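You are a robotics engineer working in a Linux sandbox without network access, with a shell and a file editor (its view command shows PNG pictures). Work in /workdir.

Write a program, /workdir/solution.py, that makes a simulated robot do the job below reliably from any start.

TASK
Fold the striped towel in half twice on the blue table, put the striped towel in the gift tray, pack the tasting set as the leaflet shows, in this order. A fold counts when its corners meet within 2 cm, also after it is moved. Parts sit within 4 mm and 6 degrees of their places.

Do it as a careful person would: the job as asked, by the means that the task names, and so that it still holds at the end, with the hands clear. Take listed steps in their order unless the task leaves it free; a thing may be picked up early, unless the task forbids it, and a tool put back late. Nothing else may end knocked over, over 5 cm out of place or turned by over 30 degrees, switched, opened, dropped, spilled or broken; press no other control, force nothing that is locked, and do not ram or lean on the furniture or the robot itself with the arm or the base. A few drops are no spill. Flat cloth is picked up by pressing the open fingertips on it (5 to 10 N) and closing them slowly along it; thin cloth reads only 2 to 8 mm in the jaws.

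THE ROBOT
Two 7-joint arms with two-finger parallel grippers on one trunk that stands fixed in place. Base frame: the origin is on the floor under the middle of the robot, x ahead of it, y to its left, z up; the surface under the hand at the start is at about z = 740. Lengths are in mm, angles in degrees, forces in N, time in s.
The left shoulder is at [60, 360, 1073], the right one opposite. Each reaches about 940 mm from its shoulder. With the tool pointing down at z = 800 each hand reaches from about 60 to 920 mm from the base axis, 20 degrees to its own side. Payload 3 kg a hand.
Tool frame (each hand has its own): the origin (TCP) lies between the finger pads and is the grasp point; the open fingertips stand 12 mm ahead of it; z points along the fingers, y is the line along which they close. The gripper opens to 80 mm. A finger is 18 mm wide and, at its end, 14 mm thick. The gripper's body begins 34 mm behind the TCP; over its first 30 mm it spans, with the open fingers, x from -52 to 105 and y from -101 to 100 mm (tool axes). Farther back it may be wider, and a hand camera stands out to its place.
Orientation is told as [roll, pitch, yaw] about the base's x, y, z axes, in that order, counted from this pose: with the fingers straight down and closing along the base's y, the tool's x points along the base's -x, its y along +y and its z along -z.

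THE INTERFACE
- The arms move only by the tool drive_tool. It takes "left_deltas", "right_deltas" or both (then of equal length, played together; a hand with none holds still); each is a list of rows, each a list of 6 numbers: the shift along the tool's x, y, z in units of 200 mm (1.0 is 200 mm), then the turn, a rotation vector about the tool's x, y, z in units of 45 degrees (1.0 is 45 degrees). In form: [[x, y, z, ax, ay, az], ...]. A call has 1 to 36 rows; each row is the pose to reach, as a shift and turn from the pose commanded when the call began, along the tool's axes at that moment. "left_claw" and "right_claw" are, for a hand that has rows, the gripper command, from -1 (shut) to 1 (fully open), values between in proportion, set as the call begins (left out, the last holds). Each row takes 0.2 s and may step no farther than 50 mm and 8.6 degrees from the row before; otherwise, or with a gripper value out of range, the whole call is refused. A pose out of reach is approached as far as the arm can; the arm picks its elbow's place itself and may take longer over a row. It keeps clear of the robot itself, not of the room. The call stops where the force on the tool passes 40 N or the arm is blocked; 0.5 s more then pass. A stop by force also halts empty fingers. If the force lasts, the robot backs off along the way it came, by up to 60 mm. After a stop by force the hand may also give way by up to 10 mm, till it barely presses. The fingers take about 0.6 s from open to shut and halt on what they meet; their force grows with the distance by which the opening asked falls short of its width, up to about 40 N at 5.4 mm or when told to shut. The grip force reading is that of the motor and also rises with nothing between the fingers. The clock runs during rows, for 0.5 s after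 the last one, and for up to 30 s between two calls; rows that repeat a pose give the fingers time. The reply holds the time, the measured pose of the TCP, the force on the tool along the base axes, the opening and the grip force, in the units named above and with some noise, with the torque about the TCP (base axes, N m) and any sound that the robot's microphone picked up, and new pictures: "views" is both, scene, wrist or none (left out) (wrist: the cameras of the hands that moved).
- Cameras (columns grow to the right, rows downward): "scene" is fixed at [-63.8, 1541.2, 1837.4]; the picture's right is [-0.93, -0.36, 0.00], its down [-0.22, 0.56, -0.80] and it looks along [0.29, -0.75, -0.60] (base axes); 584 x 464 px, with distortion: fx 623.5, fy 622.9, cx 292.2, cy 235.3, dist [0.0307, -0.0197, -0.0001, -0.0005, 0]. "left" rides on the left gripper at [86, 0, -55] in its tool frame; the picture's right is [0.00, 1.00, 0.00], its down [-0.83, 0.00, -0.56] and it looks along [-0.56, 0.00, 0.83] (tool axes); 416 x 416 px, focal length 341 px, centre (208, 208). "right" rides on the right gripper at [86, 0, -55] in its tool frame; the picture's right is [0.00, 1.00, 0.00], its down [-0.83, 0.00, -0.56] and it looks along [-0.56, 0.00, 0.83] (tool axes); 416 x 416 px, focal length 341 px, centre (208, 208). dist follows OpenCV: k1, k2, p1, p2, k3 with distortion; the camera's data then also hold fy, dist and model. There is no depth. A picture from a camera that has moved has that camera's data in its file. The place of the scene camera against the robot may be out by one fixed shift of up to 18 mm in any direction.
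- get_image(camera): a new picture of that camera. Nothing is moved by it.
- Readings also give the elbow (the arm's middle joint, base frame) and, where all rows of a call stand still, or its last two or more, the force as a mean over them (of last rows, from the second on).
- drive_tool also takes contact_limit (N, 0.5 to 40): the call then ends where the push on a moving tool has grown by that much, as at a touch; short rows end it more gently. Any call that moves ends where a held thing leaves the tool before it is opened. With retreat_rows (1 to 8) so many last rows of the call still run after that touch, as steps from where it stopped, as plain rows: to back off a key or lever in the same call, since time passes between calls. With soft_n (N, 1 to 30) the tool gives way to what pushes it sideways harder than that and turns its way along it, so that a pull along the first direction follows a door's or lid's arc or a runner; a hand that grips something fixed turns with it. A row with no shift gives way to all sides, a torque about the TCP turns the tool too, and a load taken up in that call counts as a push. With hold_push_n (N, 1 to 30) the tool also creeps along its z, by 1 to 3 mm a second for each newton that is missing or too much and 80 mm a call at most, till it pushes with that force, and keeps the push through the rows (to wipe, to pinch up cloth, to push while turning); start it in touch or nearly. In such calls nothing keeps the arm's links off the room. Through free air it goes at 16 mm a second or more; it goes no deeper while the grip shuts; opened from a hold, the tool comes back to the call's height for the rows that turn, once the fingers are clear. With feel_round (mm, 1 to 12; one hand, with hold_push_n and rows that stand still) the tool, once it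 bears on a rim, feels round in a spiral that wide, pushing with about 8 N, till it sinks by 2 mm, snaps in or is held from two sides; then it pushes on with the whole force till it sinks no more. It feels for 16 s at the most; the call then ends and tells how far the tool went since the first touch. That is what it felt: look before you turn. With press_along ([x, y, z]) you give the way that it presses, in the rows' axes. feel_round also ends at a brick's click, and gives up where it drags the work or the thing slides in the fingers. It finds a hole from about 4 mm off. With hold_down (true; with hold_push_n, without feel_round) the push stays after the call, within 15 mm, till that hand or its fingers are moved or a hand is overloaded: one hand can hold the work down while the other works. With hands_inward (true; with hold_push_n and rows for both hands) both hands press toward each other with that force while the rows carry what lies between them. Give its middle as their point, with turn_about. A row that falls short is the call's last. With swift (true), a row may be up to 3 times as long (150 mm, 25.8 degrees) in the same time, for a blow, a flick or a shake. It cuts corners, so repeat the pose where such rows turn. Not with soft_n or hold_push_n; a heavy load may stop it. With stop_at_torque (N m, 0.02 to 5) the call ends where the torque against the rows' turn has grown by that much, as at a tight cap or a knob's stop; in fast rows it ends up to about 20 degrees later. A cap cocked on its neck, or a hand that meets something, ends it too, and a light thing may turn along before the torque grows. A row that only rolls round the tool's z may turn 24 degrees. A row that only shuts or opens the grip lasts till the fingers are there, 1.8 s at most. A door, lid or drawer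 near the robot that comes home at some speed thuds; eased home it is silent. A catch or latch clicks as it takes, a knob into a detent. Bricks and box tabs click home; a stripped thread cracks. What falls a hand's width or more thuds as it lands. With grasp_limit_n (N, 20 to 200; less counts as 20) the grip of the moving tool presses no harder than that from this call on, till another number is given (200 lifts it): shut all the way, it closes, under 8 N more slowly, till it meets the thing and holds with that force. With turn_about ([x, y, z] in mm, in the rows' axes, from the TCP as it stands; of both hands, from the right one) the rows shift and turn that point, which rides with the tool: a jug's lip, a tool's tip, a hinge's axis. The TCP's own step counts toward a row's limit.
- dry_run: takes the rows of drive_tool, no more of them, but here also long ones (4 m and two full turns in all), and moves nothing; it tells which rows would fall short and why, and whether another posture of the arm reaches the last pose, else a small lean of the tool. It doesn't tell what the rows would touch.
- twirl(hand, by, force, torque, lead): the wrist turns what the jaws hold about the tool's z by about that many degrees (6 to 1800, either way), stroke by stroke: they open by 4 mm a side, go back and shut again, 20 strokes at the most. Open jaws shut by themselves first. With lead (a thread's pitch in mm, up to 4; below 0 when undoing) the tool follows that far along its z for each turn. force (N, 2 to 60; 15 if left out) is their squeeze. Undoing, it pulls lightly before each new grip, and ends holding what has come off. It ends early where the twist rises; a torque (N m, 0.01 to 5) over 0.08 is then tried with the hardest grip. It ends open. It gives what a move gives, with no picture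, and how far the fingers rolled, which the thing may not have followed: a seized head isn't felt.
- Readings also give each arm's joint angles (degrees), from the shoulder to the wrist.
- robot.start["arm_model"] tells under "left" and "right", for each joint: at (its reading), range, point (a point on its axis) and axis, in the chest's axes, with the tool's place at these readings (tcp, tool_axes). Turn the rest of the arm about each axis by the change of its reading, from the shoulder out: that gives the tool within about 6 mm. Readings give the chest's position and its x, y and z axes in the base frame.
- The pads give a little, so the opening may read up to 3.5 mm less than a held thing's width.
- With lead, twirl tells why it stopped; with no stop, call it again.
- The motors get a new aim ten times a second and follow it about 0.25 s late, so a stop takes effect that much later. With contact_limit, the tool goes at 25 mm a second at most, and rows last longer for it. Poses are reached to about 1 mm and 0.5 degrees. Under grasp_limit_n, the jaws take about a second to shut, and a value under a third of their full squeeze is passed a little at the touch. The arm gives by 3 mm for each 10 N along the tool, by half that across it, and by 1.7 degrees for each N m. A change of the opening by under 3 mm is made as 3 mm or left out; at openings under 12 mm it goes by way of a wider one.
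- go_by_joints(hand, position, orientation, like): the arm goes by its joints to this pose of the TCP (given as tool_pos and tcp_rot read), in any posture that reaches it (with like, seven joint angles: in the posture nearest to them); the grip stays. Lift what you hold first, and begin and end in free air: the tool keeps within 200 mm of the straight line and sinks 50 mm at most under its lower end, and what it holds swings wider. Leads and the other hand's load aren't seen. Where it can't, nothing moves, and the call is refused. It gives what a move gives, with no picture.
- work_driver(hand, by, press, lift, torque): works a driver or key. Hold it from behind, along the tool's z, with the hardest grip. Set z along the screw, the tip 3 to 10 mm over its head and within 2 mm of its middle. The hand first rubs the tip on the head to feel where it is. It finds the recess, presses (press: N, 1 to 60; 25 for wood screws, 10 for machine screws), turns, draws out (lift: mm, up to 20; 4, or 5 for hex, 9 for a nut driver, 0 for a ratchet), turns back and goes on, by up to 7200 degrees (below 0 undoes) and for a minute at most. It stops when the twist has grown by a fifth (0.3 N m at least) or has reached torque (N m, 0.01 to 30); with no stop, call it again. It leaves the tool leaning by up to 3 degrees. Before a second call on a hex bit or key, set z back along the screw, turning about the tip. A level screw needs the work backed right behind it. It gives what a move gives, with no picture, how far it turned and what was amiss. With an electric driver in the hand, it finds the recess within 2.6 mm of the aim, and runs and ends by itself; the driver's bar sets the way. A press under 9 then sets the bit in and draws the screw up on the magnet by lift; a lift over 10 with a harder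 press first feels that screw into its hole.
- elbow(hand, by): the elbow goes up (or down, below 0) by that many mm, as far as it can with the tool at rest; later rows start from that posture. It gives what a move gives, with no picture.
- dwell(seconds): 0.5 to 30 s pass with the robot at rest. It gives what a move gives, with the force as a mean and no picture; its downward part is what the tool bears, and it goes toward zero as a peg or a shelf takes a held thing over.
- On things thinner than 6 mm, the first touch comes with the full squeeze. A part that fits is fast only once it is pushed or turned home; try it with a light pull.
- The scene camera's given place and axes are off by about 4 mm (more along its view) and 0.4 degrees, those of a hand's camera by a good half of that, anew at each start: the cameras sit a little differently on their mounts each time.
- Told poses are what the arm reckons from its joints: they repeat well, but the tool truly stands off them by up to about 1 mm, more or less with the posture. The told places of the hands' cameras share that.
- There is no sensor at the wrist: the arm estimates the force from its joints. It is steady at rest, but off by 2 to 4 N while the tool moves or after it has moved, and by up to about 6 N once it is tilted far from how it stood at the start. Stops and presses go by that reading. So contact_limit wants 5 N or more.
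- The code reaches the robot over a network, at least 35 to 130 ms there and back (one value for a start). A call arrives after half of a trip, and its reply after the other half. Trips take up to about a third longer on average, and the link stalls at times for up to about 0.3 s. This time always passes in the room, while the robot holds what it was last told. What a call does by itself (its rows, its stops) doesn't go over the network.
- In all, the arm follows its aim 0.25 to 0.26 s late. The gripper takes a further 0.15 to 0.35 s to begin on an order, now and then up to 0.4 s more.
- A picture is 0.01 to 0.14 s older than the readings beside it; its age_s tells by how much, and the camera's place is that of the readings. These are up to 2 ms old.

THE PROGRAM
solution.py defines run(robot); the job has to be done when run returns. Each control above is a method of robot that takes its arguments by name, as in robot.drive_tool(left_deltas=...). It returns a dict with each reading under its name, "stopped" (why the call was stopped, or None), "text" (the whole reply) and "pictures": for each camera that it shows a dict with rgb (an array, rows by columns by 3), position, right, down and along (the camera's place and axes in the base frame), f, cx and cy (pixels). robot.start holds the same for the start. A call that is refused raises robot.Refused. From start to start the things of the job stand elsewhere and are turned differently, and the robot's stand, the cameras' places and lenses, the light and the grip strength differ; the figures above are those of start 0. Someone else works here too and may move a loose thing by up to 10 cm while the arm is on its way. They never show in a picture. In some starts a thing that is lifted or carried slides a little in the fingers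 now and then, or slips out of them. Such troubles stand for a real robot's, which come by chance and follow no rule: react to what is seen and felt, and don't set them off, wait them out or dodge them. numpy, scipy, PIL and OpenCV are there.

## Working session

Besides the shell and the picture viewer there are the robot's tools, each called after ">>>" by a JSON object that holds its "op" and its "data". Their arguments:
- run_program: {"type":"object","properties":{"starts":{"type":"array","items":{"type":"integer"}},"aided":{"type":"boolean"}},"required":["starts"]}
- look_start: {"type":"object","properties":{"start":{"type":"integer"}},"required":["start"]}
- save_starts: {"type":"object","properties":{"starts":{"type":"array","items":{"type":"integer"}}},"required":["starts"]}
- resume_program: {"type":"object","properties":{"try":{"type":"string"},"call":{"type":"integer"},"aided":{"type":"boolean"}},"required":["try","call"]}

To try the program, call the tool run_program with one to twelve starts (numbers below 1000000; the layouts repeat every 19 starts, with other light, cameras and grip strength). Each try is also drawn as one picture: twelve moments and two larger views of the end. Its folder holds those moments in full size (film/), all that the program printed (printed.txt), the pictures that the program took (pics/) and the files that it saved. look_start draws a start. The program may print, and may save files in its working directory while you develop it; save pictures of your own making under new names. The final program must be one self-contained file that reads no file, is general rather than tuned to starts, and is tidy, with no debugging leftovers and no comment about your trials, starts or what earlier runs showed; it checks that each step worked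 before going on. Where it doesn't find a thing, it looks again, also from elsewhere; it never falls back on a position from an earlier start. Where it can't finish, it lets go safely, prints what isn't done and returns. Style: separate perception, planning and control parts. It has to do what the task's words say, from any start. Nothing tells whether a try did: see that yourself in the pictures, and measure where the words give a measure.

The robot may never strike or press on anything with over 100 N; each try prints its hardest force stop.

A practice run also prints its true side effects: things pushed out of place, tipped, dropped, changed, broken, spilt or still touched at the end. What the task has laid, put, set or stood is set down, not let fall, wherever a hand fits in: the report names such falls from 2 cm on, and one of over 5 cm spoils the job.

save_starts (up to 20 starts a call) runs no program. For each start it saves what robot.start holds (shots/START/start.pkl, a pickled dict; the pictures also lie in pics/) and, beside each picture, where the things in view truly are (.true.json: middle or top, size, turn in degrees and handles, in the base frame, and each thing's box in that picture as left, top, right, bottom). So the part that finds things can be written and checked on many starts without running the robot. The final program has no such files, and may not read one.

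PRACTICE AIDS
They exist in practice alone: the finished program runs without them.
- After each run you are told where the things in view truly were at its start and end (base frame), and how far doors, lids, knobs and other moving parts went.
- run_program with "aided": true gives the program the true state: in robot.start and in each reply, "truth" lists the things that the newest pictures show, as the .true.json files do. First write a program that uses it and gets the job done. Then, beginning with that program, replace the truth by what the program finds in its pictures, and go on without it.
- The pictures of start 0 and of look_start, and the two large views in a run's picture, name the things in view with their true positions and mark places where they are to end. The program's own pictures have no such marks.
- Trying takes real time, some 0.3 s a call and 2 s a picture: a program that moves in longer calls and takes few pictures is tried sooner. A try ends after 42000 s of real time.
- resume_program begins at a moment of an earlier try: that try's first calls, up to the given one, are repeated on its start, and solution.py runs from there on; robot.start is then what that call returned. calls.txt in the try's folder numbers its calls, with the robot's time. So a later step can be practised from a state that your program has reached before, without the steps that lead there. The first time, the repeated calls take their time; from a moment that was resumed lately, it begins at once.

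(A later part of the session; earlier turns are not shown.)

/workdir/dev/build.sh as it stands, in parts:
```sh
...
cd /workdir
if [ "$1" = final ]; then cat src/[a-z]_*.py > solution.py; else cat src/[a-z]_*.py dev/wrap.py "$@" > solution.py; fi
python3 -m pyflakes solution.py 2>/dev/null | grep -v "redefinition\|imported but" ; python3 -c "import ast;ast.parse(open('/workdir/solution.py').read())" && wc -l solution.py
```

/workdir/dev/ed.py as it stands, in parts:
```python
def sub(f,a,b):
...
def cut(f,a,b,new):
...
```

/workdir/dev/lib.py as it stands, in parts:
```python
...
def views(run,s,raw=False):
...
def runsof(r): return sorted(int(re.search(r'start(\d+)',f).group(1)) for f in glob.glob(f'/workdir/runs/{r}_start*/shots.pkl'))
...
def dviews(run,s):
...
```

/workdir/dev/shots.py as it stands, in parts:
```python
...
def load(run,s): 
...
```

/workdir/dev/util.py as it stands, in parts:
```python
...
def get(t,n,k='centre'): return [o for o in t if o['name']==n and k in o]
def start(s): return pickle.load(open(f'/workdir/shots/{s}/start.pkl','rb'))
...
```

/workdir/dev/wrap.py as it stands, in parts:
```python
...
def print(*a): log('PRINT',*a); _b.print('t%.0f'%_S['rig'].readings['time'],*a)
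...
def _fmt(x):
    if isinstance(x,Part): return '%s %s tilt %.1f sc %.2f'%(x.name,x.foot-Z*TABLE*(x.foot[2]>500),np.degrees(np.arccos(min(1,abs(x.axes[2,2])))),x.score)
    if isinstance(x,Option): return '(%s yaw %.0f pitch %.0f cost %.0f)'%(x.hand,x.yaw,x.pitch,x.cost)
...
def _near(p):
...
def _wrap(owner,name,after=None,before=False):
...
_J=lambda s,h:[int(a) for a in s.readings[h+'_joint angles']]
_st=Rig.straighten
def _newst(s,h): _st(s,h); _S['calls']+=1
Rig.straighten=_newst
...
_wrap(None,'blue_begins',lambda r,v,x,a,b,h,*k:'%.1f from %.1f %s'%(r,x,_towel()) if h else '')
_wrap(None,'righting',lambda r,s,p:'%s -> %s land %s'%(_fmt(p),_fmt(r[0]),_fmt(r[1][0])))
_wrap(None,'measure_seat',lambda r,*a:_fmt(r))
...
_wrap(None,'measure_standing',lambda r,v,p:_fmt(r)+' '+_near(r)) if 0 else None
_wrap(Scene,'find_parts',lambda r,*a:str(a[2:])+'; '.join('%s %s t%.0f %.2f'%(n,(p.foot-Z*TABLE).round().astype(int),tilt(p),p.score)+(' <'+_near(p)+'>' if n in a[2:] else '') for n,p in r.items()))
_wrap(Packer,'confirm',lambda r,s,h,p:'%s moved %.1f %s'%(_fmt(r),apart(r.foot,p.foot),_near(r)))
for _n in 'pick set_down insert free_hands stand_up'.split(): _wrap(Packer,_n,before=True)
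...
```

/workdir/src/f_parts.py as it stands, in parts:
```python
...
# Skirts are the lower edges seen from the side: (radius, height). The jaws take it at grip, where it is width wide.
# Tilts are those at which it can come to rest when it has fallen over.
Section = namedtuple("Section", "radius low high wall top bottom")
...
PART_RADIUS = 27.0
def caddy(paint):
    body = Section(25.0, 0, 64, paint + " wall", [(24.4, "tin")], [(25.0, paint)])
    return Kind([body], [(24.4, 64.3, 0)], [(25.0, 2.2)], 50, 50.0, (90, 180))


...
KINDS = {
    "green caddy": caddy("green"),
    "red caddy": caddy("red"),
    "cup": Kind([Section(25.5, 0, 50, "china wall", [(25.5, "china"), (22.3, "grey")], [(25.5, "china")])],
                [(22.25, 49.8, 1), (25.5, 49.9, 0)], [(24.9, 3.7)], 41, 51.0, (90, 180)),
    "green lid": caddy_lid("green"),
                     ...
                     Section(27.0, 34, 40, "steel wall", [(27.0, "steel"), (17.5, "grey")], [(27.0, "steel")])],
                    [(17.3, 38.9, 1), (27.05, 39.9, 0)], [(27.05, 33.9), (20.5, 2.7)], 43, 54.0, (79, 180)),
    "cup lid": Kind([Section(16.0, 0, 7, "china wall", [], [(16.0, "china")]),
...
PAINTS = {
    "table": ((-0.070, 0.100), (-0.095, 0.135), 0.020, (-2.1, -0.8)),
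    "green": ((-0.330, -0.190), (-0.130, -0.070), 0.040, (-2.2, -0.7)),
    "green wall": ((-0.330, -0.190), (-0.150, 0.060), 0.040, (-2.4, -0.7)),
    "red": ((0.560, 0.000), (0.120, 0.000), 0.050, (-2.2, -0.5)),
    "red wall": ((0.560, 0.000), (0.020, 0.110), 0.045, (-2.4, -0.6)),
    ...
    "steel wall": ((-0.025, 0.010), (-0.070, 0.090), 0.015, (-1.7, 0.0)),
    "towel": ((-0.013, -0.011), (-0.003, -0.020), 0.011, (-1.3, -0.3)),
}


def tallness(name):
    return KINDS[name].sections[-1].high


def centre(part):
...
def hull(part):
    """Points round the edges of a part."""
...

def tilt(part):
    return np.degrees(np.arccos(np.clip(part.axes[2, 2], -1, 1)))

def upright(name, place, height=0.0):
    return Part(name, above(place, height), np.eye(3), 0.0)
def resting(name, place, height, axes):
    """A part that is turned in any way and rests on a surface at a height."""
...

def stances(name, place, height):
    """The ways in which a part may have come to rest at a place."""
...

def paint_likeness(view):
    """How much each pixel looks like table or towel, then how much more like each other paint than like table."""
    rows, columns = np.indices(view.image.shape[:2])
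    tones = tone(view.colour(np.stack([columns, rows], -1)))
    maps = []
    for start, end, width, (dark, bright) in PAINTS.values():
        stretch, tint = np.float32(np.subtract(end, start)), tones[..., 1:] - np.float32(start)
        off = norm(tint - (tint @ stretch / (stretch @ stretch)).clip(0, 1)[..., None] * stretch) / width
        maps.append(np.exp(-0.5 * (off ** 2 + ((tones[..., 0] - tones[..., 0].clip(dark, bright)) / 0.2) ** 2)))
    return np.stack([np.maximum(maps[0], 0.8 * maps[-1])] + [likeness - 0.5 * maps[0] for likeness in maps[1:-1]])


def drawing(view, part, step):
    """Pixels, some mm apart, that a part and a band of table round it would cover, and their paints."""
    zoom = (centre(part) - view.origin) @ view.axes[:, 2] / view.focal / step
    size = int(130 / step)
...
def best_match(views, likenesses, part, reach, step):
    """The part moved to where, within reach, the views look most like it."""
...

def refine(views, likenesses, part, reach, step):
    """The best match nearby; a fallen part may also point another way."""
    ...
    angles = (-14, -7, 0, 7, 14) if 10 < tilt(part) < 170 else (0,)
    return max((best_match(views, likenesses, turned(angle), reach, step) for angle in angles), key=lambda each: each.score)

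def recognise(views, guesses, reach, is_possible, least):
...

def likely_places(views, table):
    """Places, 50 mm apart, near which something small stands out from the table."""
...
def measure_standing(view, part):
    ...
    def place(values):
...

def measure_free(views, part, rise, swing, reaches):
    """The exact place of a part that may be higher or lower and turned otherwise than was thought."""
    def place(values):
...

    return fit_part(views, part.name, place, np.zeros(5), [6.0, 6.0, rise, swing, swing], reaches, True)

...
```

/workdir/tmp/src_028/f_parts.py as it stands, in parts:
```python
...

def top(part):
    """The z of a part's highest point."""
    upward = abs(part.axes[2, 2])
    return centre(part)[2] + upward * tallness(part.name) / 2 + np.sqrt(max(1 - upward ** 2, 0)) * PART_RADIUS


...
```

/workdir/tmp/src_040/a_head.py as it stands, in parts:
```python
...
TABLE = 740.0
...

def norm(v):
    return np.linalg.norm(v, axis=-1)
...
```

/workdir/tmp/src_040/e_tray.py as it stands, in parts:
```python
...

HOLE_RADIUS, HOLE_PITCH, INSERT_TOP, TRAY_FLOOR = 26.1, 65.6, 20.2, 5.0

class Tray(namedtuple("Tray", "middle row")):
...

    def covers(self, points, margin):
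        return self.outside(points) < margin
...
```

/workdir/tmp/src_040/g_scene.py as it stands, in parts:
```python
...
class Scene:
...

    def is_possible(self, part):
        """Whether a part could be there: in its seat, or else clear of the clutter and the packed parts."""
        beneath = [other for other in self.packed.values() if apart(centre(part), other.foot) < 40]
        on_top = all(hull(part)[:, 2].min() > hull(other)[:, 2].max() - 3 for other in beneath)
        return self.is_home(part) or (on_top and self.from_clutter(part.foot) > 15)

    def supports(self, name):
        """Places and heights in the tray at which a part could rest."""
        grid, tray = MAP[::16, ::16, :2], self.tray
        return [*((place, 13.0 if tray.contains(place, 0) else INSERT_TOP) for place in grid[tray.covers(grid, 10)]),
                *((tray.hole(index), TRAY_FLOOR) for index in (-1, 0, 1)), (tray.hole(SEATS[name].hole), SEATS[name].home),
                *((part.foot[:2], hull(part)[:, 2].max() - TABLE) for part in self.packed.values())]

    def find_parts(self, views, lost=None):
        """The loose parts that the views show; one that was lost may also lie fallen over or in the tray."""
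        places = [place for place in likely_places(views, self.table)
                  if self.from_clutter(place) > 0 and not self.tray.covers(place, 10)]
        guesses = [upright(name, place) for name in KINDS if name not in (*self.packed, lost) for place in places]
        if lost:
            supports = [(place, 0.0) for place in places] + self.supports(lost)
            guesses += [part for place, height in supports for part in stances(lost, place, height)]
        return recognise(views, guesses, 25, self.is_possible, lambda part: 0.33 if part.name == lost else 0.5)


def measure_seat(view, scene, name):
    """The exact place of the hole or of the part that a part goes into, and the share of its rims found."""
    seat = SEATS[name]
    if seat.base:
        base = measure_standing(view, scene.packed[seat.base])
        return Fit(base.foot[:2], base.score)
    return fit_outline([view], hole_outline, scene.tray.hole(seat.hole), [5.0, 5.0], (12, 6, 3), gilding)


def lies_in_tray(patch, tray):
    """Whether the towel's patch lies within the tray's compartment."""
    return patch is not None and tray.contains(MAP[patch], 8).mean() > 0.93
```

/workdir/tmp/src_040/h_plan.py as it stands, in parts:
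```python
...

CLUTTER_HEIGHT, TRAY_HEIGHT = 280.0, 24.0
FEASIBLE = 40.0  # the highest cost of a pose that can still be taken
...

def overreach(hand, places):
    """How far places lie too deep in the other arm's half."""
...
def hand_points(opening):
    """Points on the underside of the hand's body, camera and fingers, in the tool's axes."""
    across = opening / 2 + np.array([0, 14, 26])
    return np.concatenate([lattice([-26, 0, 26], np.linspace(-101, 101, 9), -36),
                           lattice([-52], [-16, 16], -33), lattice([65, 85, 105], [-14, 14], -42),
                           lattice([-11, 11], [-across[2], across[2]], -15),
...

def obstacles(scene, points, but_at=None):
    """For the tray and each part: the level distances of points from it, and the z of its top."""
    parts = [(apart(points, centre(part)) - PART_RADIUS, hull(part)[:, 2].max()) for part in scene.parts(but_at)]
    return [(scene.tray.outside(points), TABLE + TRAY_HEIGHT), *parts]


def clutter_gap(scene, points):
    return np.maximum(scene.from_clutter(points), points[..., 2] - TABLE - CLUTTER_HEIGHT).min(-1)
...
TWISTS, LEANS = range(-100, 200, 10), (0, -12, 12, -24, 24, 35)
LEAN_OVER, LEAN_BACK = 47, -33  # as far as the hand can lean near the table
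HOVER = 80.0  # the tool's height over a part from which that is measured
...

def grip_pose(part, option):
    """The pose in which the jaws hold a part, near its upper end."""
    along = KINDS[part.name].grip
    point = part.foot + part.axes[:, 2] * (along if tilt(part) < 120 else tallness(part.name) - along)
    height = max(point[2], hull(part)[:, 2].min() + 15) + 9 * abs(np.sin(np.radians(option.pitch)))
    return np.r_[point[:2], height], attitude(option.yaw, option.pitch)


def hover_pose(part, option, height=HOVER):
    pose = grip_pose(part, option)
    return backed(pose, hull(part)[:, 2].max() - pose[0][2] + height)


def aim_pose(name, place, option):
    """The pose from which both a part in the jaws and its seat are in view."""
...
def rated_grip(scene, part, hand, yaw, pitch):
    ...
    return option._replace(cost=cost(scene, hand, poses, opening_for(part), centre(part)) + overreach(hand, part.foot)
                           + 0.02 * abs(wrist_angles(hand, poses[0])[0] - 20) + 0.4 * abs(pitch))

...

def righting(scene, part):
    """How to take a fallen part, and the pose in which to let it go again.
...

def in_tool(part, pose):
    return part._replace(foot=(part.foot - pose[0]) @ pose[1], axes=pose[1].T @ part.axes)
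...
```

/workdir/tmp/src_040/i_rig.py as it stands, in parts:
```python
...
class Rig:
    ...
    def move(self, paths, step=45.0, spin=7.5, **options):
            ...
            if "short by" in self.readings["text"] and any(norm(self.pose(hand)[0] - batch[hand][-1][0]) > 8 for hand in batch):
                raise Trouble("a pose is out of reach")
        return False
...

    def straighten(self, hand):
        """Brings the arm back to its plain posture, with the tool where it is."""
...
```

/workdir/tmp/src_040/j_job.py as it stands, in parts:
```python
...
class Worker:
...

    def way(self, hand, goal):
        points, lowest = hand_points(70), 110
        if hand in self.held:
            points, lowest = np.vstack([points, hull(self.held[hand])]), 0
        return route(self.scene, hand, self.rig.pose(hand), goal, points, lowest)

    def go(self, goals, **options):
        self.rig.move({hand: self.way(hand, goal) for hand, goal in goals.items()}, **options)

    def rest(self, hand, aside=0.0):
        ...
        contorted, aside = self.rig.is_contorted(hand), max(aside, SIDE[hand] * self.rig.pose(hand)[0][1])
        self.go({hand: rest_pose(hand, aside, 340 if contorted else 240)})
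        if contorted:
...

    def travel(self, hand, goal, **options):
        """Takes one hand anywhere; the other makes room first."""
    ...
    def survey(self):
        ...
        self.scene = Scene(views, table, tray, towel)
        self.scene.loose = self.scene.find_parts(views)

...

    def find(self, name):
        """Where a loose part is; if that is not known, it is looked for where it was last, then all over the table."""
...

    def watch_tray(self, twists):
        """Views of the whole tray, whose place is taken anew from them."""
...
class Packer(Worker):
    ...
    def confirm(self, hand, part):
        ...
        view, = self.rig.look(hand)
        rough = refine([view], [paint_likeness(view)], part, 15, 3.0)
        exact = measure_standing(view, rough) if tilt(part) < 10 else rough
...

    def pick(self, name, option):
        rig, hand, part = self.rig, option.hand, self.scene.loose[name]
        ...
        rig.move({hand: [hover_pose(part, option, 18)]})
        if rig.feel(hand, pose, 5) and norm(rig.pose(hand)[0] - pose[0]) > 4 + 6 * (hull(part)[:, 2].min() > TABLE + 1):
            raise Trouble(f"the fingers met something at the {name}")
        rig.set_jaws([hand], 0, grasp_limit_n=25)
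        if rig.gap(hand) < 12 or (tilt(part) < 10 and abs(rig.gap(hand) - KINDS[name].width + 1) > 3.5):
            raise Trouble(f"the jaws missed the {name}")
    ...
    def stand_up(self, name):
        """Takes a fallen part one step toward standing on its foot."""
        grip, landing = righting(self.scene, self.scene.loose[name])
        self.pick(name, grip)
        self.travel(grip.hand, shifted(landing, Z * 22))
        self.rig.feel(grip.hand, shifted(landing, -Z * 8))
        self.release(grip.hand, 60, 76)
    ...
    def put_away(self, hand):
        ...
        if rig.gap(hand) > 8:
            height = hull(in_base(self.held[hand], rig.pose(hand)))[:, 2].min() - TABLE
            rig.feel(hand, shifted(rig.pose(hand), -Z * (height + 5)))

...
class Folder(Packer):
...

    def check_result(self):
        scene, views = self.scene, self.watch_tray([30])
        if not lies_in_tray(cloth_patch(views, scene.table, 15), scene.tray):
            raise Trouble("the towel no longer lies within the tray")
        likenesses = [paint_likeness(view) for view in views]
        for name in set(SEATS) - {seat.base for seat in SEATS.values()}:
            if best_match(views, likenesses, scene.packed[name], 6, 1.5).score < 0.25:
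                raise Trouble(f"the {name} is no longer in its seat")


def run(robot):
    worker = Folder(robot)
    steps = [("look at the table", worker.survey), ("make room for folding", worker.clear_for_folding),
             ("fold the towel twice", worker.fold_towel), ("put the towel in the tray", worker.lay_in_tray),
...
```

```bash
cd /workdir; python3 - <<'E'
exec(open('/workdir/dev/ed.py').read())
sub('src/f_parts.py','''    "towel": ((-0.013, -0.011), (-0.003, -0.020), 0.011, (-1.3, -0.3)),
}
''','''}
OTHER_GROUNDS = {
    "towel": ((-0.013, -0.011), (-0.003, -0.020), 0.011, (-1.3, -0.3)),
    "insert": ((0.045, -0.133), (0.065, -0.146), 0.015, (-1.4, -0.7)),
    "tray": ((-0.015, 0.015), (0.010, -0.005), 0.020, (-3.2, -2.1)),
}
''')
cut('src/f_parts.py','def paint_likeness(','def drawing(','''def paint_likeness(view):
    """How much each pixel looks like any ground, then how much more like each other paint than like table."""
    def likeness(start, end, width, brightness):
        stretch, tint = np.float32(np.subtract(end, start)), tones[..., 1:] - np.float32(start)
        off = norm(tint - (tint @ stretch / (stretch @ stretch)).clip(0, 1)[..., None] * stretch) / width
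        return np.exp(-0.5 * (off ** 2 + ((tones[..., 0] - tones[..., 0].clip(*brightness)) / 0.2) ** 2))

    rows, columns = np.indices(view.image.shape[:2])
    tones = tone(view.colour(np.stack([columns, rows], -1)))
    table, *others = (likeness(*paint) for paint in PAINTS.values())
    ground = np.max([table, *(0.8 * likeness(*paint) for paint in OTHER_GROUNDS.values())], 0)
    return np.stack([ground, *(each - 0.5 * table for each in others)])


''')
cut('src/f_parts.py','def stances(','def paint_likeness(','''def stances(name, place, height, tilts):
    """The ways in which a part may have come to rest at a place."""
    return [resting(name, place, height, turn(Z, yaw) @ turn(Y, angle))
            for angle in tilts for yaw in range(0, 360 if angle % 180 else 1, 30)]


''')
cut('src/f_parts.py','def refine(','def likely_places(','''def recognise(views, guesses, is_possible, least):
    """The upright guesses that the views bear out, best first: each part once, and no two in one place."""
    likenesses = [paint_likeness(view) for view in views]
    rough = sorted(filter(is_possible, (best_match(views, likenesses, guess, 25, 5.0) for guess in guesses)), key=by_score)
    fine = [best_match(views, likenesses, part, 4.5, 1.5) for part in rough[-60:] if part.score > least - 0.15]
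    parts = {}
    for part in sorted(fine, key=by_score, reverse=True):
        taken = any(apart(part.foot, other.foot) < 38 for other in parts.values())
        if part.score > least and part.name not in parts and not taken:
            parts[part.name] = part
    return parts


def locate(views, guesses, reach, is_possible):
    """Of guesses at one part in any stance, the one that colours and edges together bear out best."""
    likenesses = [paint_likeness(view) for view in views]
    rough = sorted(filter(is_possible, (best_match(views, likenesses, guess, reach, 5.0) for guess in guesses)), key=by_score)
    fits = filter(is_possible, (measure_free(views, part, 8, 12) for part in rough[-50:]))
    return max((fit._replace(score=fit.score * best_match(views, likenesses, fit, 0, 1.5).score) for fit in fits),
               key=by_score, default=None)


''')
sub('src/f_parts.py','def tallness(name):','''def by_score(part):
    return part.score


def tallness(name):''')
sub('src/f_parts.py','key=lambda each: each.score)','key=by_score)')
sub('src/f_parts.py','def measure_free(views, part, rise, swing, reaches):','def measure_free(views, part, rise, swing):')
sub('src/f_parts.py','[6.0, 6.0, rise, swing, swing], reaches, True)','[6.0, 6.0, rise, swing, swing], (10, 6, 3), True)')
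cut('src/g_scene.py','    def is_possible(','def measure_seat(','''    def is_possible(self, part):
        """Whether a part could be there: in its seat, or else clear of the clutter and of the other parts."""
        beneath = [other for other in self.parts() if apart(centre(part), centre(other)) < 35]
        on_top = all(centre(part)[2] > hull(other)[:, 2].max() for other in beneath)
        return self.is_home(part) or (on_top and self.from_clutter(part.foot) > 15 and underside(part) > -8)

    def supports(self, name, place):
        """The heights at which a part could rest near a place."""
        heights = [hull(part)[:, 2].max() - TABLE for part in self.parts() if apart(place, centre(part)) < 50]
        heights += [SEATS[name].home] * int(apart(place, self.tray.hole(SEATS[name].hole)) < 50)
        return heights + ([TRAY_FLOOR + 2, INSERT_TOP] if self.tray.covers(place, 35) else [0.0])

    def open_places(self, views):
        return [place for place in likely_places(views, self.table)
                if self.from_clutter(place) > 0 and not self.tray.covers(place, 10)]

    def find_parts(self, views, least):
        """The loose parts that stand on the table."""
        guesses = [upright(name, place) for place in self.open_places(views) for name in KINDS if name not in self.packed]
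        return recognise(views, guesses, lambda part: self.from_clutter(part.foot) > 15, least)

    def spot(self, views, name, empty):
        """Where a lost part seems to lie, on the table or in the tray, away from places known to be empty."""
        grid = MAP[::16, ::16, :2]
        guesses = [guess for place in [*self.open_places(views), *grid[self.tray.covers(grid, 35)]]
                   for height in self.supports(name, place) for guess in stances(name, place, height, KINDS[name].tilts)]
        return locate(views, guesses, 25, lambda part: self.is_possible(part) and all(apart(centre(part), each) > 30 for each in empty))

    def examine(self, views, name, place):
        """Just how a part lies that is near a place."""
        tilts = range(0, 181, 30) if self.tray.covers(place, 50) else KINDS[name].tilts
        guesses = [guess for height in self.supports(name, place) for guess in stances(name, place, height, tilts)]
        part = locate(views, guesses, 20, self.is_possible)
        return part and self.settled(part)

    def settled(self, part):
        """A measured part without the small errors that its resting on a level surface rules out."""
        angle = min(KINDS[part.name].tilts, key=lambda each: abs(each - tilt(part)))
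        on_table = underside(part) < 10 and not self.tray.covers(centre(part), 25)
        if abs(angle - tilt(part)) > (20 if on_table else 10):
            return part
        axes = turn(Z, bearing(part.axes[:, 2])) @ turn(Y, angle)
        height = 0 if on_table else underside(part._replace(foot=centre(part) - axes[:, 2] * tallness(part.name) / 2, axes=axes))
        return resting(part.name, centre(part)[:2], height, axes)._replace(score=part.score)


''')
sub('src/f_parts.py','def tilt(part):','''def underside(part):
    """The height of a part's lowest point over the table."""
    return hull(part)[:, 2].min() - TABLE


def tilt(part):''')
sub('src/f_parts.py','(90, 180)','(0, 90, 180)'); sub('src/f_parts.py','(79, 180)','(0, 79, 180)'); sub('src/f_parts.py','(143,)','(0, 143)')
sub('src/f_parts.py','Tilts are those at which it can come to rest when it has fallen over.','Tilts are those at which it can rest on a level surface.')
E
cat > dev/e22.py <<'E'
# evaluate wide search + examination on logged finds
exec(open('/workdir/dev/lib.py').read())
import warnings,time; warnings.simplefilter('ignore')
def scene_of(V):
    S=[v for v in V if 'survey' in v.p['tag']]
    table=find_table(S); sc=Scene(S,table,find_tray(S),find_cloth(S[:2],table,2)); sc.loose=sc.find_parts(S,0.5); return sc
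def job(a):
    r,s=a; out=[]
    V=dviews(r,s); sc=scene_of(V); out.append('%s survey %s'%(s,[round(p.score,2) for p in sc.loose.values()]))
    log=open(f'/workdir/runs/{r}_start{s}/log.txt').read().split('\n'); seen=[]
    for l in log:
        m=re.search(r'#(\d+) +pack (\D+?) \[',l)
        if m: sc.packed[m[2]]=upright(m[2],sc.tray.hole(SEATS[m[2]].hole),SEATS[m[2]].home)
        m=re.search(r"#(\d+) +find_parts \('(.*?)',\)",l)
        if not m: continue
        k=[i for i,v in enumerate(V) if v.p['call']==int(m[1])][0]; views=V[k-1:k+1]; name=m[2]
        want={'cup':'tasting cup','infuser':'cup infuser','cup lid':'cup lid'}.get(name,'tea caddy' if 'caddy' in name else 'caddy lid')
        tr=[o for o in views[1].truth if o['name']==want]
        key=(name,np.round(views[1].origin/60).tolist())
        if key in seen or sum(k[0]==name for k in seen)>3: continue
        seen.append(key); t0=time.time()
        sc.loose={}; sc.update(sc.find_parts(views,0.65)); sc.loose.pop(name,None)
        p=sc.spot(views,name,[])
        d=lambda p:'none' if p is None else '%s t%3.0f %.2f'%((centre(p)-Z*TABLE).round(),tilt(p),p.score)+(' ERR %s t%d'%min(((round(norm(o['centre']-centre(p))),o['tilt']) for o in tr)) if tr else '')
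        q=p and sc.spot(views,name,[centre(p)])
        out.append('  #%s %-11s %s || 2nd %s  %.0fs'%(m[1],name,d(p),q and round(q.score,2),(time.time()-t0)/2))
    return '\n'.join(out)
from multiprocessing import Pool
with Pool(2) as P:
    for x in P.imap(job,[(sys.argv[1],s) for s in runsof(sys.argv[1])]): print(x,flush=True)
E
python3 dev/e22.py 040
```

```text
multiprocessing.pool.RemoteTraceback: 
"""
Traceback (most recent call last):
  File "/workdir/dev/e22.py", line 18, in job
    tr=[o for o in views[1].truth if o['name']==want]
                   ^^^^^^^^^^^^^^
TypeError: 'NoneType' object is not iterable
"""

The above exception was the direct cause of the following exception:

Traceback (most recent call last):
  File "/workdir/dev/e22.py", line 30, in <module>
    for x in P.imap(job,[(sys.argv[1],s) for s in runsof(sys.argv[1])]): print(x,flush=True)
             ~~~~~~^^^^^^^^^^^^^^^^^^^^^^^^^^^^^^^^^^^^^^^^^^^^^^^^^^^^
TypeError: 'NoneType' object is not iterable
```

```bash
cd /workdir; sed -i 's/for o in views\[1\].truth if/for o in views[1].truth or [] if/' dev/e22.py; time python3 dev/e22.py 040
```

```text
134 survey [np.float64(0.84), np.float64(0.76), np.float64(0.73), np.float64(0.73), np.float64(0.71), np.float64(0.69), np.float64(0.68)]
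  #180 red caddy   [535. -89.  28.] t 87 0.48 ERR 3 t90 || 2nd 0.1  3s
  #311 red lid     [548. -81.   7.] t173 0.52 ERR 2 t180 || 2nd 0.14  3s
  #379 red lid     [548. -10.   8.] t171 0.54 ERR 2 t180 || 2nd 0.13  2s
  #395 red lid     [558. -13.  12.] t164 0.42 ERR 6 t180 || 2nd 0.1  2s
136 survey [np.float64(0.78), np.float64(0.74), np.float64(0.74), np.float64(0.73), np.float64(0.71), np.float64(0.69), np.float64(0.68)]
  #110 green caddy [538.  81.  31.] t  1 0.53 ERR 2 t0 || 2nd 0.2  4s
  #128 green caddy [548.   1.  31.] t  1 0.58 ERR 1 t0 || 2nd 0.19  3s
  #233 green lid   [475.  40.  10.] t  3 0.50 ERR 1 t0 || 2nd 0.04  3s
  #289 red lid     [ 563. -564.   45.] t 87 0.19 ERR 160 t0 || 2nd 0.19  5s
  #293 red lid     [289. 174.  27.] t 83 0.12 ERR 784 t0 || 2nd 0.09  3s
  #297 red lid     [491. 312.  28.] t 78 0.03 ERR 830 t0 || 2nd 0.02  2s
  #301 red lid     [298.  80.  29.] t 65 0.11 ERR 701 t0 || 2nd 0.07  2s
137 survey [np.float64(0.8), np.float64(0.78), np.float64(0.78), np.float64(0.71), np.float64(0.7), np.float64(0.69), np.float64(0.67)]
  #155 red caddy   [586.  32.  31.] t  2 0.63 ERR 1 t0 || 2nd 0.09  4s
  #229 green lid   [ 557. -132.   12.] t167 0.33 || 2nd 0.12  4s
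  #246 green lid   [ 571. -131.    5.] t172 0.65 ERR 4 t180 || 2nd 0.08  4s
  #280 green lid   [ 587. -115.    5.] t172 0.63 || 2nd 0.08  4s
  #312 green lid   [603. -97.  21.] t102 0.30 ERR 13 t180 || 2nd 0.06  3s
141 survey [np.float64(0.79), np.float64(0.78), np.float64(0.74), np.float64(0.72), np.float64(0.72), np.float64(0.71), np.float64(0.7)]
  #94 green caddy [439. -21.  26.] t 88 0.49 ERR 2 t90 || 2nd 0.13  5s
  #107 green caddy [437. -24.  26.] t 89 0.49 ERR 3 t90 || 2nd 0.15  5s
144 survey [np.float64(0.78), np.float64(0.76), np.float64(0.74), np.float64(0.73), np.float64(0.72), np.float64(0.72), np.float64(0.65)]
145 survey [np.float64(0.8), np.float64(0.73), np.float64(0.69), np.float64(0.69), np.float64(0.67), np.float64(0.66), np.float64(0.66)]
  #90 green caddy [ 634. -561.   29.] t 87 0.56 ERR 4 t90 || 2nd 0.15  6s
  #105 green caddy [ 543. -104.   27.] t 88 0.50 ERR 2 t90 || 2nd 0.16  6s
  #118 green caddy [ 546. -106.   28.] t 89 0.50 ERR 3 t90 || 2nd 0.1  6s
  #156 green caddy [636. 187.  97.] t  5 0.07 ERR 71 t0 || 2nd 0.06  4s
146 survey [np.float64(0.84), np.float64(0.78), np.float64(0.75), np.float64(0.74), np.float64(0.7), np.float64(0.69), np.float64(0.68)]
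  #29 cup         [810.  42.  23.] t  1 0.57 ERR 3 t0 || 2nd 0.12  5s
  #142 green caddy [ 807. -344.   24.] t 93 0.41 ERR 2 t90 || 2nd 0.08  7s
  #155 green caddy [ 820. -344.   23.] t 88 0.44 ERR 2 t90 || 2nd 0.09  5s
  #181 green caddy [ 832. -340.   23.] t 89 0.42 ERR 2 t90 || 2nd 0.09  5s
  #233 green caddy [ 855. -334.   23.] t 87 0.46 ERR 2 t90 || 2nd 0.1  5s
147 survey [np.float64(0.85), np.float64(0.79), np.float64(0.73), np.float64(0.72), np.float64(0.71), np.float64(0.7), np.float64(0.7)]
  #119 red caddy   [475. -61.  22.] t 87 0.47 ERR 3 t90 || 2nd 0.15  5s
  #177 red caddy   [379. -87.  30.] t  1 0.61 ERR 2 t0 || 2nd 0.17  4s
  #285 red lid     [487. -97.  33.] t105 0.24 ERR 27 t180 || 2nd 0.11  3s
  #361 red lid     [461. -14.  25.] t105 0.34 ERR 17 t180 || 2nd 0.1  3s
  #401 red lid     [474. -16.   9.] t173 0.58 || 2nd 0.18  3s
148 survey [np.float64(0.83), np.float64(0.72), np.float64(0.71), np.float64(0.7), np.float64(0.7), np.float64(0.68), np.float64(0.67)]
  #153 green caddy [ 412. -369.   27.] t 89 0.47 ERR 3 t90 || 2nd 0.11  8s
  #166 green caddy [ 352. -402.   24.] t 82 0.43 ERR 2 t90 || 2nd 0.19  9s
149 survey [np.float64(0.85), np.float64(0.83), np.float64(0.75), np.float64(0.75), np.float64(0.74), np.float64(0.73), np.float64(0.73)]
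  #121 red caddy   [ 444. -266.   30.] t 89 0.52 ERR 6 t90 || 2nd 0.21  9s
  #140 red caddy   [ 435. -158.   29.] t 87 0.58 ERR 4 t90 || 2nd 0.16  6s
  #159 red caddy   [ 396. -162.   38.] t  0 0.76 ERR 6 t0 || 2nd 0.17  6s
  #206 cup         [ 496. -437.   39.] t  3 0.18 ERR 5 t0 || 2nd 0.09  9s
  #228 cup         [402. 398.  32.] t 98 0.22 ERR 841 t0 || 2nd 0.07  4s
  #232 cup         [418. 398.  23.] t 80 0.13 ERR 840 t0 || 2nd 0.06  4s
  #245 cup         [403. 399.  30.] t160 0.32 ERR 843 t0 || 2nd 0.09  4s
150 survey [np.float64(0.82), np.float64(0.79), np.float64(0.74), np.float64(0.71), np.float64(0.71), np.float64(0.68), np.float64(0.66)]
  #139 green caddy [ 770. -478.   56.] t  1 0.49 ERR 1 t0 || 2nd 0.13  8s
151 survey [np.float64(0.8), np.float64(0.75), np.float64(0.73), np.float64(0.7), np.float64(0.69), np.float64(0.69), np.float64(0.63)]
  #153 cup         [ 534. -274.   94.] t  0 0.45 ERR 1 t0 || 2nd 0.14  9s
  #198 green lid   [ 589. -483.    7.] t172 0.63 || 2nd 0.09  6s
  #215 green lid   [549. -53.   8.] t172 0.66 || 2nd 0.06  5s
  #247 green lid   [569. -20.   7.] t172 0.62 ERR 3 t180 || 2nd 0.07  4s
  #262 green lid   [566. -12.   7.] t172 0.64 || 2nd 0.09  4s
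real	4m38.585s
user	8m50.276s
sys	0m1.374s
```

```bash
cd /workdir; grep -h "joint 6" runs/0[23]*/log.txt | cut -c1-60 | wc -l; cat > dev/e23.py <<'E'
exec(open('/workdir/dev/lib.py').read())
D=[]
for r in ('032','040'):
  for s in runsof(r):
    for p in pickle.load(open(f'/workdir/runs/{r}_start{s}/shots.pkl','rb')):
        h,pose,j=p['cam'],p['tcp'],np.array(p['joints'])
        if max(abs(j[2]),abs(j[4]))>20: continue
        w=backed(pose,212)[0]; out=unit(w[:2]-SHOULDER[h]); lean=np.degrees(np.arcsin(pose[1][:2,2]@out))
        D.append((apart(w,SHOULDER[h]),w[2]-1073,lean,j[5]))
D=np.array(D); print(len(D),D.min(0),D.max(0))
y=D[:,3]+D[:,2]; m=D[:,1]<60
for sel in (m,D[:,1]<1e9):
    A=np.c_[D[:,0],D[:,1],np.ones(len(D))][sel]; c=np.linalg.lstsq(A,y[sel],rcond=None)[0]; e=A@c-y[sel]; print(sel.sum(),c.round(4).tolist(),e.std(),e.min(),e.max())
E
python3 dev/e23.py; python3 - <<'E'
import pickle
s=pickle.load(open('/workdir/shots/0/start.pkl','rb'))
for j in s['arm_model']['right']['joints'] if 'joints' in s['arm_model']['right'] else s['arm_model']['right']: print(j['range'] if isinstance(j,dict) else j)
E
```

```text
0
1102 [ 316.82 -153.39  -47.09    4.3 ] [783.88 364.97  24.29 128.7 ]
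619 [0.105, 0.0715, -23.0404] 4.270841837713582 -20.565090835187817 5.802379262810113
1102 [0.0746, 0.1453, -2.6943] 6.4100050068221694 -30.6470470116977 8.514358909208084
at
range
point
axis
slides
tcp
tool_axes
```

```bash
cd /workdir; python3 - <<'E'
exec(open('/workdir/dev/ed.py').read())
# perception
cut('src/f_parts.py','def locate(','def likely_places(','''def locate(views, guesses, reach, is_possible, settled):
    """Of guesses at one part in any stance, the one that colours and edges together bear out best."""
    likenesses = [paint_likeness(view) for view in views]
    rough = sorted(filter(is_possible, (best_match(views, likenesses, guess, reach, 5.0) for guess in guesses)), key=by_score)
    fits = filter(is_possible, (settled(measure_free(views, part, 8, 12)) for part in rough[-50:]))
    return max((fit._replace(score=fit.score * best_match(views, likenesses, fit, 3, 1.5).score) for fit in fits),
               key=by_score, default=None)


''')
cut('src/g_scene.py','    def is_possible(','def measure_seat(','''    def is_possible(self, part):
        """Whether a part could be there: clear of the clutter, and on top of any other part in its place."""
        beneath = [other for other in self.parts() if apart(centre(part), centre(other)) < 35]
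        return self.from_clutter(part.foot) > 15 and all(top(part) > top(other) - 2 and underside(part) > 15 for other in beneath)

    def supports(self, name, place):
        """The heights at which a part could rest near a place."""
        heights = [top(part) for part in self.parts() if apart(place, centre(part)) < 50]
        heights += [SEATS[name].home] * any(apart(place, self.tray.hole(index)) < 50 for index in (-1, 0, 1))
        return heights + ([TOWEL_IN_TRAY, INSERT_TOP] if self.tray.covers(place, 35) else [0.0])

    def settled(self, part):
        """A measured part without the small errors that its resting on a level surface rules out."""
        angle = min(KINDS[part.name].tilts, key=lambda each: abs(each - tilt(part)))
        on_table = underside(part) < 12 and not self.tray.covers(centre(part), 25)
        if abs(angle - tilt(part)) > (25 if on_table else 10):
            return part
        level = resting(part.name, centre(part)[:2], 0, turn(Z, bearing(part.axes[:, 2])) @ turn(Y, angle))
        rise = 0 if on_table else max(centre(part)[2] - centre(level)[2], 0)
        return level._replace(foot=level.foot + Z * rise, score=part.score)

    def open_places(self, views):
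        return [place for place in likely_places(views, self.table)
                if self.from_clutter(place) > 0 and not self.tray.covers(place, 10)]

    def find_parts(self, views, least):
        """The loose parts that stand on the table."""
        guesses = [upright(name, place) for place in self.open_places(views) for name in KINDS if name not in self.packed]
        return recognise(views, guesses, lambda part: self.from_clutter(part.foot) > 15, least)

    def spot(self, views, name, empty):
        """Where a lost part seems to lie, on the table or in the tray, away from places that proved empty."""
        def is_possible(part):
            return self.is_possible(part) and all(apart(centre(part), place) > 30 for place in empty)

        grid = MAP[::16, ::16, :2]
        guesses = [guess for place in [*self.open_places(views), *grid[self.tray.covers(grid, 35)]]
                   for height in self.supports(name, place) for guess in stances(name, place, height, KINDS[name].tilts)]
        return locate(views, guesses, 25, is_possible, self.settled)

    def examine(self, views, name, place):
        """Just how a part lies that is near a place."""
        tilts = range(0, 181, 30) if self.tray.covers(place, 50) else KINDS[name].tilts
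        guesses = [guess for height in self.supports(name, place) for guess in stances(name, place, height, tilts)]
        return locate(views, guesses, 20, self.is_possible, self.settled)


''')
sub('src/f_parts.py','def tilt(part):','''def top(part):
    return hull(part)[:, 2].max() - TABLE


def tilt(part):''')
sub('src/f_parts.py','def upright(name, place','''def stands_on_table(part):
    return tilt(part) < 10 and underside(part) < 1


def upright(name, place''')
sub('src/e_tray.py','HOLE_RADIUS, HOLE_PITCH, INSERT_TOP, TRAY_FLOOR = 26.1, 65.6, 20.2, 5.0','HOLE_RADIUS, HOLE_PITCH = 26.1, 65.6\nTRAY_FLOOR, TOWEL_IN_TRAY, INSERT_TOP, TRAY_HEIGHT = 5.0, 10.0, 20.2, 24.0')
sub('src/e_tray.py','''    def covers(self, points, margin):''','''    def from_walls(self, points):
        """How far points lie from the walls and the insert."""
        return np.maximum(self.outside(points), -self.beyond(points, self.compartment(), (99, 126)))

    def covers(self, points, margin):''')
# planning
sub('src/h_plan.py','CLUTTER_HEIGHT, TRAY_HEIGHT = 280.0, 24.0','CLUTTER_HEIGHT = 280.0')
sub('src/h_plan.py','def overreach(hand, places):','''def overbend(hand, pose):
    """By how much the fingers point farther outward than the wrist bends."""
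    wrist = backed(pose, 212)[0]
    forearm = 0.105 * apart(wrist, SHOULDER[hand]) + 0.07 * wrist[2] - 98
    return max(np.degrees(np.arcsin(pose[1][:2, 2] @ unit(wrist[:2] - SHOULDER[hand]))) + 4 - forearm, 0)


def overreach(hand, places):''')
sub('src/h_plan.py','''"""Points on the underside of the hand's body, camera and fingers, in the tool's axes."""''','''"""Points on the underside of the hand's body, wrist, camera and fingers, in the tool's axes."""''')
sub('src/h_plan.py','''np.linspace(-101, 101, 9), -36),
''','''np.linspace(-101, 101, 9), -36), lattice([-45, 45], [-45, 45], -200),
''')
cut('src/h_plan.py','def obstacles(','def clutter_gap(','''def obstacles(scene, points, but_at=None):
    """For the tray, what lies in it, and each part: the level distances of points from it, and the z of its top."""
    parts = [(apart(points, centre(part)) - PART_RADIUS, TABLE + top(part)) for part in scene.parts(but_at)]
    return [(scene.tray.from_walls(points), TABLE + TRAY_HEIGHT), (scene.tray.outside(points), TABLE + TOWEL_IN_TRAY - 9), *parts]


'''.replace('''"""For the tray, what lies in it, and each part:''','''"""For the tray's walls, its floor and each part:''').replace('TOWEL_IN_TRAY - 9','TRAY_FLOOR'))
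sub('src/h_plan.py','LEAN_OVER, LEAN_BACK = 47, -33  # as far as the hand can lean near the table','LEAN_OVER = 49  # as far as the hand can lean near the table')
cut('src/h_plan.py','def grip_pose(','def aim_pose(','''def grip_pose(part, option):
    """The pose in which the jaws hold a part, near its upper end."""
    along, lean = KINDS[part.name].grip, np.sin(np.radians(option.pitch))
    point = part.foot + part.axes[:, 2] * (along if tilt(part) < 120 else tallness(part.name) - along)
    point = point + 6 * lean * heading(option.yaw) * (tilt(part) > 10)
    return above(point, max(point[2] - TABLE, underside(part) + 15) + 9 * abs(lean)), attitude(option.yaw, option.pitch)


def hover_pose(part, option, height=HOVER):
    pose = grip_pose(part, option)
    return backed(pose, TABLE + top(part) - pose[0][2] + height)


''')
sub('src/h_plan.py','''                           + 0.02 * abs(wrist_angles(hand, poses[0])[0] - 20) + 0.4 * abs(pitch))''','''                           + 4 * overbend(hand, poses[0]) + 0.02 * abs(wrist_angles(hand, poses[0])[0] - 20) + 0.4 * abs(pitch))''')
cut('src/h_plan.py','def righting(','def in_tool(','''def landing(scene, hand, held, spot, angle):
    """The pose that rests the part in the jaws on a spot, as near to a tilt as the table lets the hand lean."""
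    def resting_pose(yaw, lean):
        rotation = attitude(yaw, lean)
        return resting(held.name, spot[:2], 0, rotation @ held.axes).foot - rotation @ held.foot, rotation

    def lift(pose):
        return max(TABLE + 2 - placed(hand_points(60), pose)[:, 2].min(), 0)

    def awkwardness(pose):
        inward = abs(wrap(bearing(pose[1] @ held.axes[:, 2]) - twisted(hand, spot, 0)))
        return cost(scene, hand, [pose, backed(pose, 60)], 76) + 4 * overbend(hand, pose) + 0.05 * inward

    lean = min(range(-45, 50), key=lambda each: abs(tilt(in_base(held, resting_pose(0, each))) - angle) + lift(resting_pose(0, each)) ** 2 / 3)
    pose = min((resting_pose(twisted(hand, spot, twist), lean) for twist in TWISTS), key=awkwardness)
    return shifted(pose, Z * lift(pose))


def righting(scene, part):
    """How to take a fallen part, and the pose in which to let it go again.

    Where there is room, the hand leans toward its top to take it and back to put it down, which turns it
    toward upright. Else the part is only laid where there is such room, pointing away from the arm.
    """
    angle, pointing = tilt(part), bearing(part.axes[:, 2])
    yaws = np.arange(0, 360, 15) if angle > 170 else pointing + np.array([0, 180])
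    grips = [rated_grip(scene, part, hand, yaw, pitch) for hand in HANDS for yaw in yaws for pitch in (*LEANS, LEAN_OVER)]
    raising = [grip for grip in grips if grip.cost < FEASIBLE and grip.pitch >= min(angle - 30, LEAN_OVER)
               and (angle > 170 or grip.yaw == pointing)]
    grip = min(raising or grips)
    spot = free_spot(scene, part.name, part.foot, [grip.hand], room=165, reach=620)[0]
    goal = 0 if raising else min(KINDS[part.name].tilts, key=lambda each: abs(each - angle))
    return grip, landing(scene, grip.hand, in_tool(part, grip_pose(part, grip)), spot, goal)


''')
# control
sub('src/a_head.py','''def norm(v):''','''class OutOfReach(Trouble):
    """A pose that the arm could not take."""


def norm(v):''')
sub('src/i_rig.py','raise Trouble("a pose is out of reach")','raise OutOfReach("a pose is out of reach")')
cut('src/i_rig.py','    def straighten(',None,'''    def straighten(self, hand, place):
        """Brings the arm to its plain posture, with the fingers straight down at a place, if it can."""
        _, shoulder, _, elbow, _, wrist, _ = self.readings[hand + "_joint angles"]
        yaw = twisted(hand, place, 0)
        like = [-SIDE[hand] * yaw, -abs(shoulder), 0, elbow, 0, wrist, 0]
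        with suppress(self.robot.Refused):
            self.readings = self.robot.go_by_joints(hand=hand, position=place.tolist(), orientation=[0, 0, yaw], like=like)
''')
cut('src/j_job.py','    def way(','    def go(','''    def way(self, hand, goal):
        start = self.rig.pose(hand)
        points, lowest = hand_points(70), np.clip(min(start[0][2], goal[0][2]) - TABLE, 110, 200)
        if hand in self.held:
            points, lowest = np.vstack([points, hull(self.held[hand])]), 0
        return route(self.scene, hand, start, goal, points, lowest)

''')
cut('src/j_job.py','        self.go({hand: rest_pose(','    def travel(','''        pose = rest_pose(hand, aside, 340 if contorted else 240)
        try:
            self.go({hand: pose})
        except OutOfReach:
            contorted = True
        if contorted:
            self.rig.straighten(hand, pose[0])

''')
sub('src/j_job.py','self.scene.find_parts(views)','self.scene.find_parts(views, 0.5)')
cut('src/j_job.py','    def find(self','    def watch_tray(','''    def search(self, name, place, empty):
        """Looks for a part round a place, then closely at what seems to be it; notes where that was wrong."""
        scene, views = self.scene, self.watch(above(place, 20), 450, (-25, 45))
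        scene.update(scene.find_parts(views, 0.65))
        scene.loose.pop(name, None)
        for _ in range(3):
            part = scene.spot(views, name, empty)
            if part is None or part.score < 0.1:
                return
            place = centre(part)
            if part.score < 0.45 or not stands_on_table(part):
                part = scene.examine(self.watch(place, 290, (-40, 50, 140)), name, place[:2])
            if part and part.score > 0.17:
                scene.loose[name] = part
                return
            empty.append(place)

    def find(self, name):
        """Where a loose part is; if that is not known, it is looked for where it was last, then all over the table."""
        scene, empty = self.scene, []
        places = [self.lost_at[name]] if name in self.lost_at else []
        places += [(scene.table.edge + ahead, y) for y, ahead in ((350, 180), (350, 450), (0, 250), (-400, 150), (-400, 420))]
        for place in sorted(places, key=lambda each: apart(each, places[0])):
            if name not in scene.loose:
                with suppress(OutOfReach):
                    self.search(name, place, empty)
        if name not in scene.loose:
            raise Trouble(f"the {name} was not found")
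        return scene.loose[name]

''')
cut('src/j_job.py','        rough = refine(','    def pick(','''        if stands_on_table(part):
            rough = best_match([view], [paint_likeness(view)], part, 15, 3.0)
            exact = measure_standing(view, rough)
            if rough.score > 0.25 and exact.score > 0.5:
                return exact
        else:
            exact = measure_free([view], part, 1, 2)
            if exact.score > 0.4 and norm(centre(exact) - centre(part)) < 8:
                return part._replace(foot=part.foot + centre(exact) - centre(part))
        raise Trouble(f"the {part.name} is not where it should be")

''')
sub('src/j_job.py','4 + 6 * (hull(part)[:, 2].min() > TABLE + 1):','(4 if stands_on_table(part) else 10):')
sub('src/j_job.py','''        if rig.gap(hand) < 12 or (tilt(part) < 10 and abs(rig.gap(hand) - KINDS[name].width + 1) > 3.5):''','''        widths = [KINDS[name].width] if tilt(part) < 10 else [2 * section.radius for section in KINDS[name].sections]
        if all(abs(rig.gap(hand) - width + 1) > 3.5 for width in widths):''')
sub('src/j_job.py','''        grip, landing = righting(self.scene, self.scene.loose[name])
        self.pick(name, grip)
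        self.travel(grip.hand, shifted(landing, Z * 22))
        self.rig.feel(grip.hand, shifted(landing, -Z * 8))''','''        grip, pose = righting(self.scene, self.scene.loose[name])
        self.pick(name, grip)
        self.travel(grip.hand, shifted(pose, Z * 22))
        self.rig.feel(grip.hand, shifted(pose, -Z * 5))''')
sub('src/j_job.py','''            height = hull(in_base(self.held[hand], rig.pose(hand)))[:, 2].min() - TABLE
''','''            height = underside(in_base(self.held[hand], rig.pose(hand)))
''')
cut('src/j_job.py','    def check_result(','def run(','''    def check_result(self):
        """Looks the tray over, and puts back a part that has left its seat."""
        scene, views = self.scene, self.watch_tray([30])
        likenesses = [paint_likeness(view) for view in views]
        for name in sorted(set(SEATS) - {seat.base for seat in SEATS.values()}):
            if best_match(views, likenesses, scene.packed[name], 6, 1.5).score < 0.25:
                self.lost_at[name] = scene.packed.pop(name).foot
                self.keep_at(name, self.pack, lambda part: False)
        if not lies_in_tray(cloth_patch(views, scene.table, 15), scene.tray):
            raise Trouble("the towel no longer lies within the tray")


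''')
# dev log
sub('dev/wrap.py',"def _newst(s,h): _st(s,h);","def _newst(s,h,p): _st(s,h,p); log('  straighten',h,_J(s,h));")
cut('dev/wrap.py',"_wrap(Scene,'find_parts'","_wrap(Packer,'confirm'","""_wrap(Scene,'find_parts',lambda r,*a:'; '.join('%s %s %.2f'%(n,p.foot[:2].round().astype(int),p.score) for n,p in r.items()))
for _n in('spot','examine'): _wrap(Scene,_n,lambda r,*a:'None' if r is None else '%s c%s t%.0f dir %.0f sc %.2f %s'%(r.name,(centre(r)-Z*TABLE).round().astype(int),tilt(r),bearing(r.axes[:,2]),r.score,_near(r)))
""")
sub('dev/wrap.py',"np.degrees(np.arccos(min(1,abs(x.axes[2,2])))),x.score","tilt(x),x.score")
sub('dev/wrap.py',"'%s -> %s land %s'%(_fmt(p),_fmt(r[0]),_fmt(r[1][0]))","'%s twist %.0f land %s %s tilt %.0f'%(_fmt(r[0]),wrist_angles(r[0].hand,grip_pose(p,r[0]))[0],_fmt(r[1][0]),wrist_angles(r[0].hand,r[1]),tilt(in_base(in_tool(p,grip_pose(p,r[0])),r[1])))")
E
dev/build.sh dev/x_drop.py; grep -n "hull(part)\[:, 2\]\|hull(other)" src/*.py
cat > dev/e24.py <<'E'
exec(open('/workdir/dev/lib.py').read())
import warnings,time; warnings.simplefilter('ignore')
V=dviews('040',147); S=V[:6]
table=find_table(S); sc=Scene(S,table,find_tray(S),find_cloth(S[:2],table,2)); sc.loose={}
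print(sc.tray,table)
for name,ang,pt in [('red lid',180,0),('red lid',90,30),('red lid',90,120),('red lid',90,200),('red caddy',90,30),('red caddy',90,110),('red caddy',90,210),('red caddy',180,0),('cup',90,40),('infuser',79,40),('infuser',180,40),('cup lid',143,40),('red caddy',30,30),('red caddy',30,200)]:
    p=resting(name,np.array([490.,-80]),0,turn(Z,pt)@turn(Y,ang)); t0=time.time()
    g,l=righting(sc,p); h=in_tool(p,grip_pose(p,g)); q=in_base(h,l)
    print(name,ang,pt,g.hand,'cost %.0f pitch %d twist %.0f clear %.1f'%(g.cost,g.pitch,wrist_angles(g.hand,grip_pose(p,g))[0],placed(hand_points(76),grip_pose(p,g))[:,2].min()-740),'land',l[0].round(),wrist_angles(g.hand,l).round(),'tilt %.0f drop %.1f dir %.0f %.1fs'%(tilt(q),underside(q),bearing(q.axes[:,2]),time.time()-t0))
E
python3 dev/e24.py
```

```text
1953 solution.py
src/f_parts.py:84:    return hull(part)[:, 2].min() - TABLE
src/f_parts.py:88:    return hull(part)[:, 2].max() - TABLE
src/f_parts.py:106:    return part._replace(foot=above(place - centre(part)[:2], height - hull(part)[:, 2].min()))
Tray(middle=array([ 494.15, -545.21]), row=np.float64(-178.4669479938064)) Table(edge=np.float64(241.30500288448096), right=np.float64(-639.0), left=np.float64(564.0))
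red lid 180 0 right cost 20 pitch 49 twist 42 clear 4.2 land [428. -77. 772.] [-71. -37.   0.] tilt 94 drop 0.0 dir -34 0.3s
red lid 90 30 right cost 0 pitch 0 twist -3 clear 15.0 land [443. -80. 767.] [0. 0. 0.] tilt 90 drop 0.0 dir 36 0.1s
red lid 90 120 right cost 21 pitch 49 twist 86 clear 16.2 land [434. -81. 764.] [-71. -33.   0.] tilt 8 drop 0.0 dir -34 0.1s
red lid 90 200 left cost 21 pitch 49 twist 113 clear 16.2 land [439. -79. 764.] [ 50. -33.   0.] tilt 8 drop 0.0 dir -100 0.1s
red caddy 90 30 right cost 0 pitch 0 twist -3 clear 13.0 land [453. -73. 765.] [0. 0. 0.] tilt 90 drop 0.0 dir 36 0.1s
red caddy 90 110 right cost 21 pitch 49 twist 75 clear 14.2 land [443. -79. 795.] [190. -41.   0.] tilt 0 drop 0.0 dir 23 0.1s
red caddy 90 210 left cost 21 pitch 49 twist 102 clear 14.2 land [434. -71. 795.] [-101.  -41.   -0.] tilt 0 drop 0.0 dir -79 0.1s
red caddy 180 0 right cost 20 pitch 49 twist 42 clear 39.2 land [416. -74. 773.] [-63. -37.   0.] tilt 94 drop 0.0 dir -24 0.3s
cup 90 40 right cost 0 pitch 0 twist 7 clear 13.5 land [451. -75. 766.] [0. 0. 0.] tilt 90 drop 0.0 dir 36 0.1s
infuser 79 40 right cost 0 pitch 0 twist 7 clear 16.3 land [456. -71. 768.] [0. 0. 0.] tilt 79 drop 0.0 dir 36 0.1s
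infuser 180 40 right cost 20 pitch 49 twist 42 clear 32.2 land [411. -72. 774.] [-63. -38.   0.] tilt 93 drop 0.0 dir -24 0.3s
cup lid 143 40 right cost 0 pitch 0 twist 7 clear 12.2 land [432. -88. 764.] [0. 0. 0.] tilt 143 drop 0.0 dir 36 0.1s
red caddy 30 30 right cost 0 pitch 0 twist -3 clear 43.8 land [438. -84. 790.] [-80. -30.   0.] tilt 0 drop 0.0 dir 44 0.1s
red caddy 30 200 left cost 2 pitch 0 twist 114 clear 43.8 land [438. -66. 790.] [140. -30.   0.] tilt 0 drop 0.0 dir -51 0.1s
```

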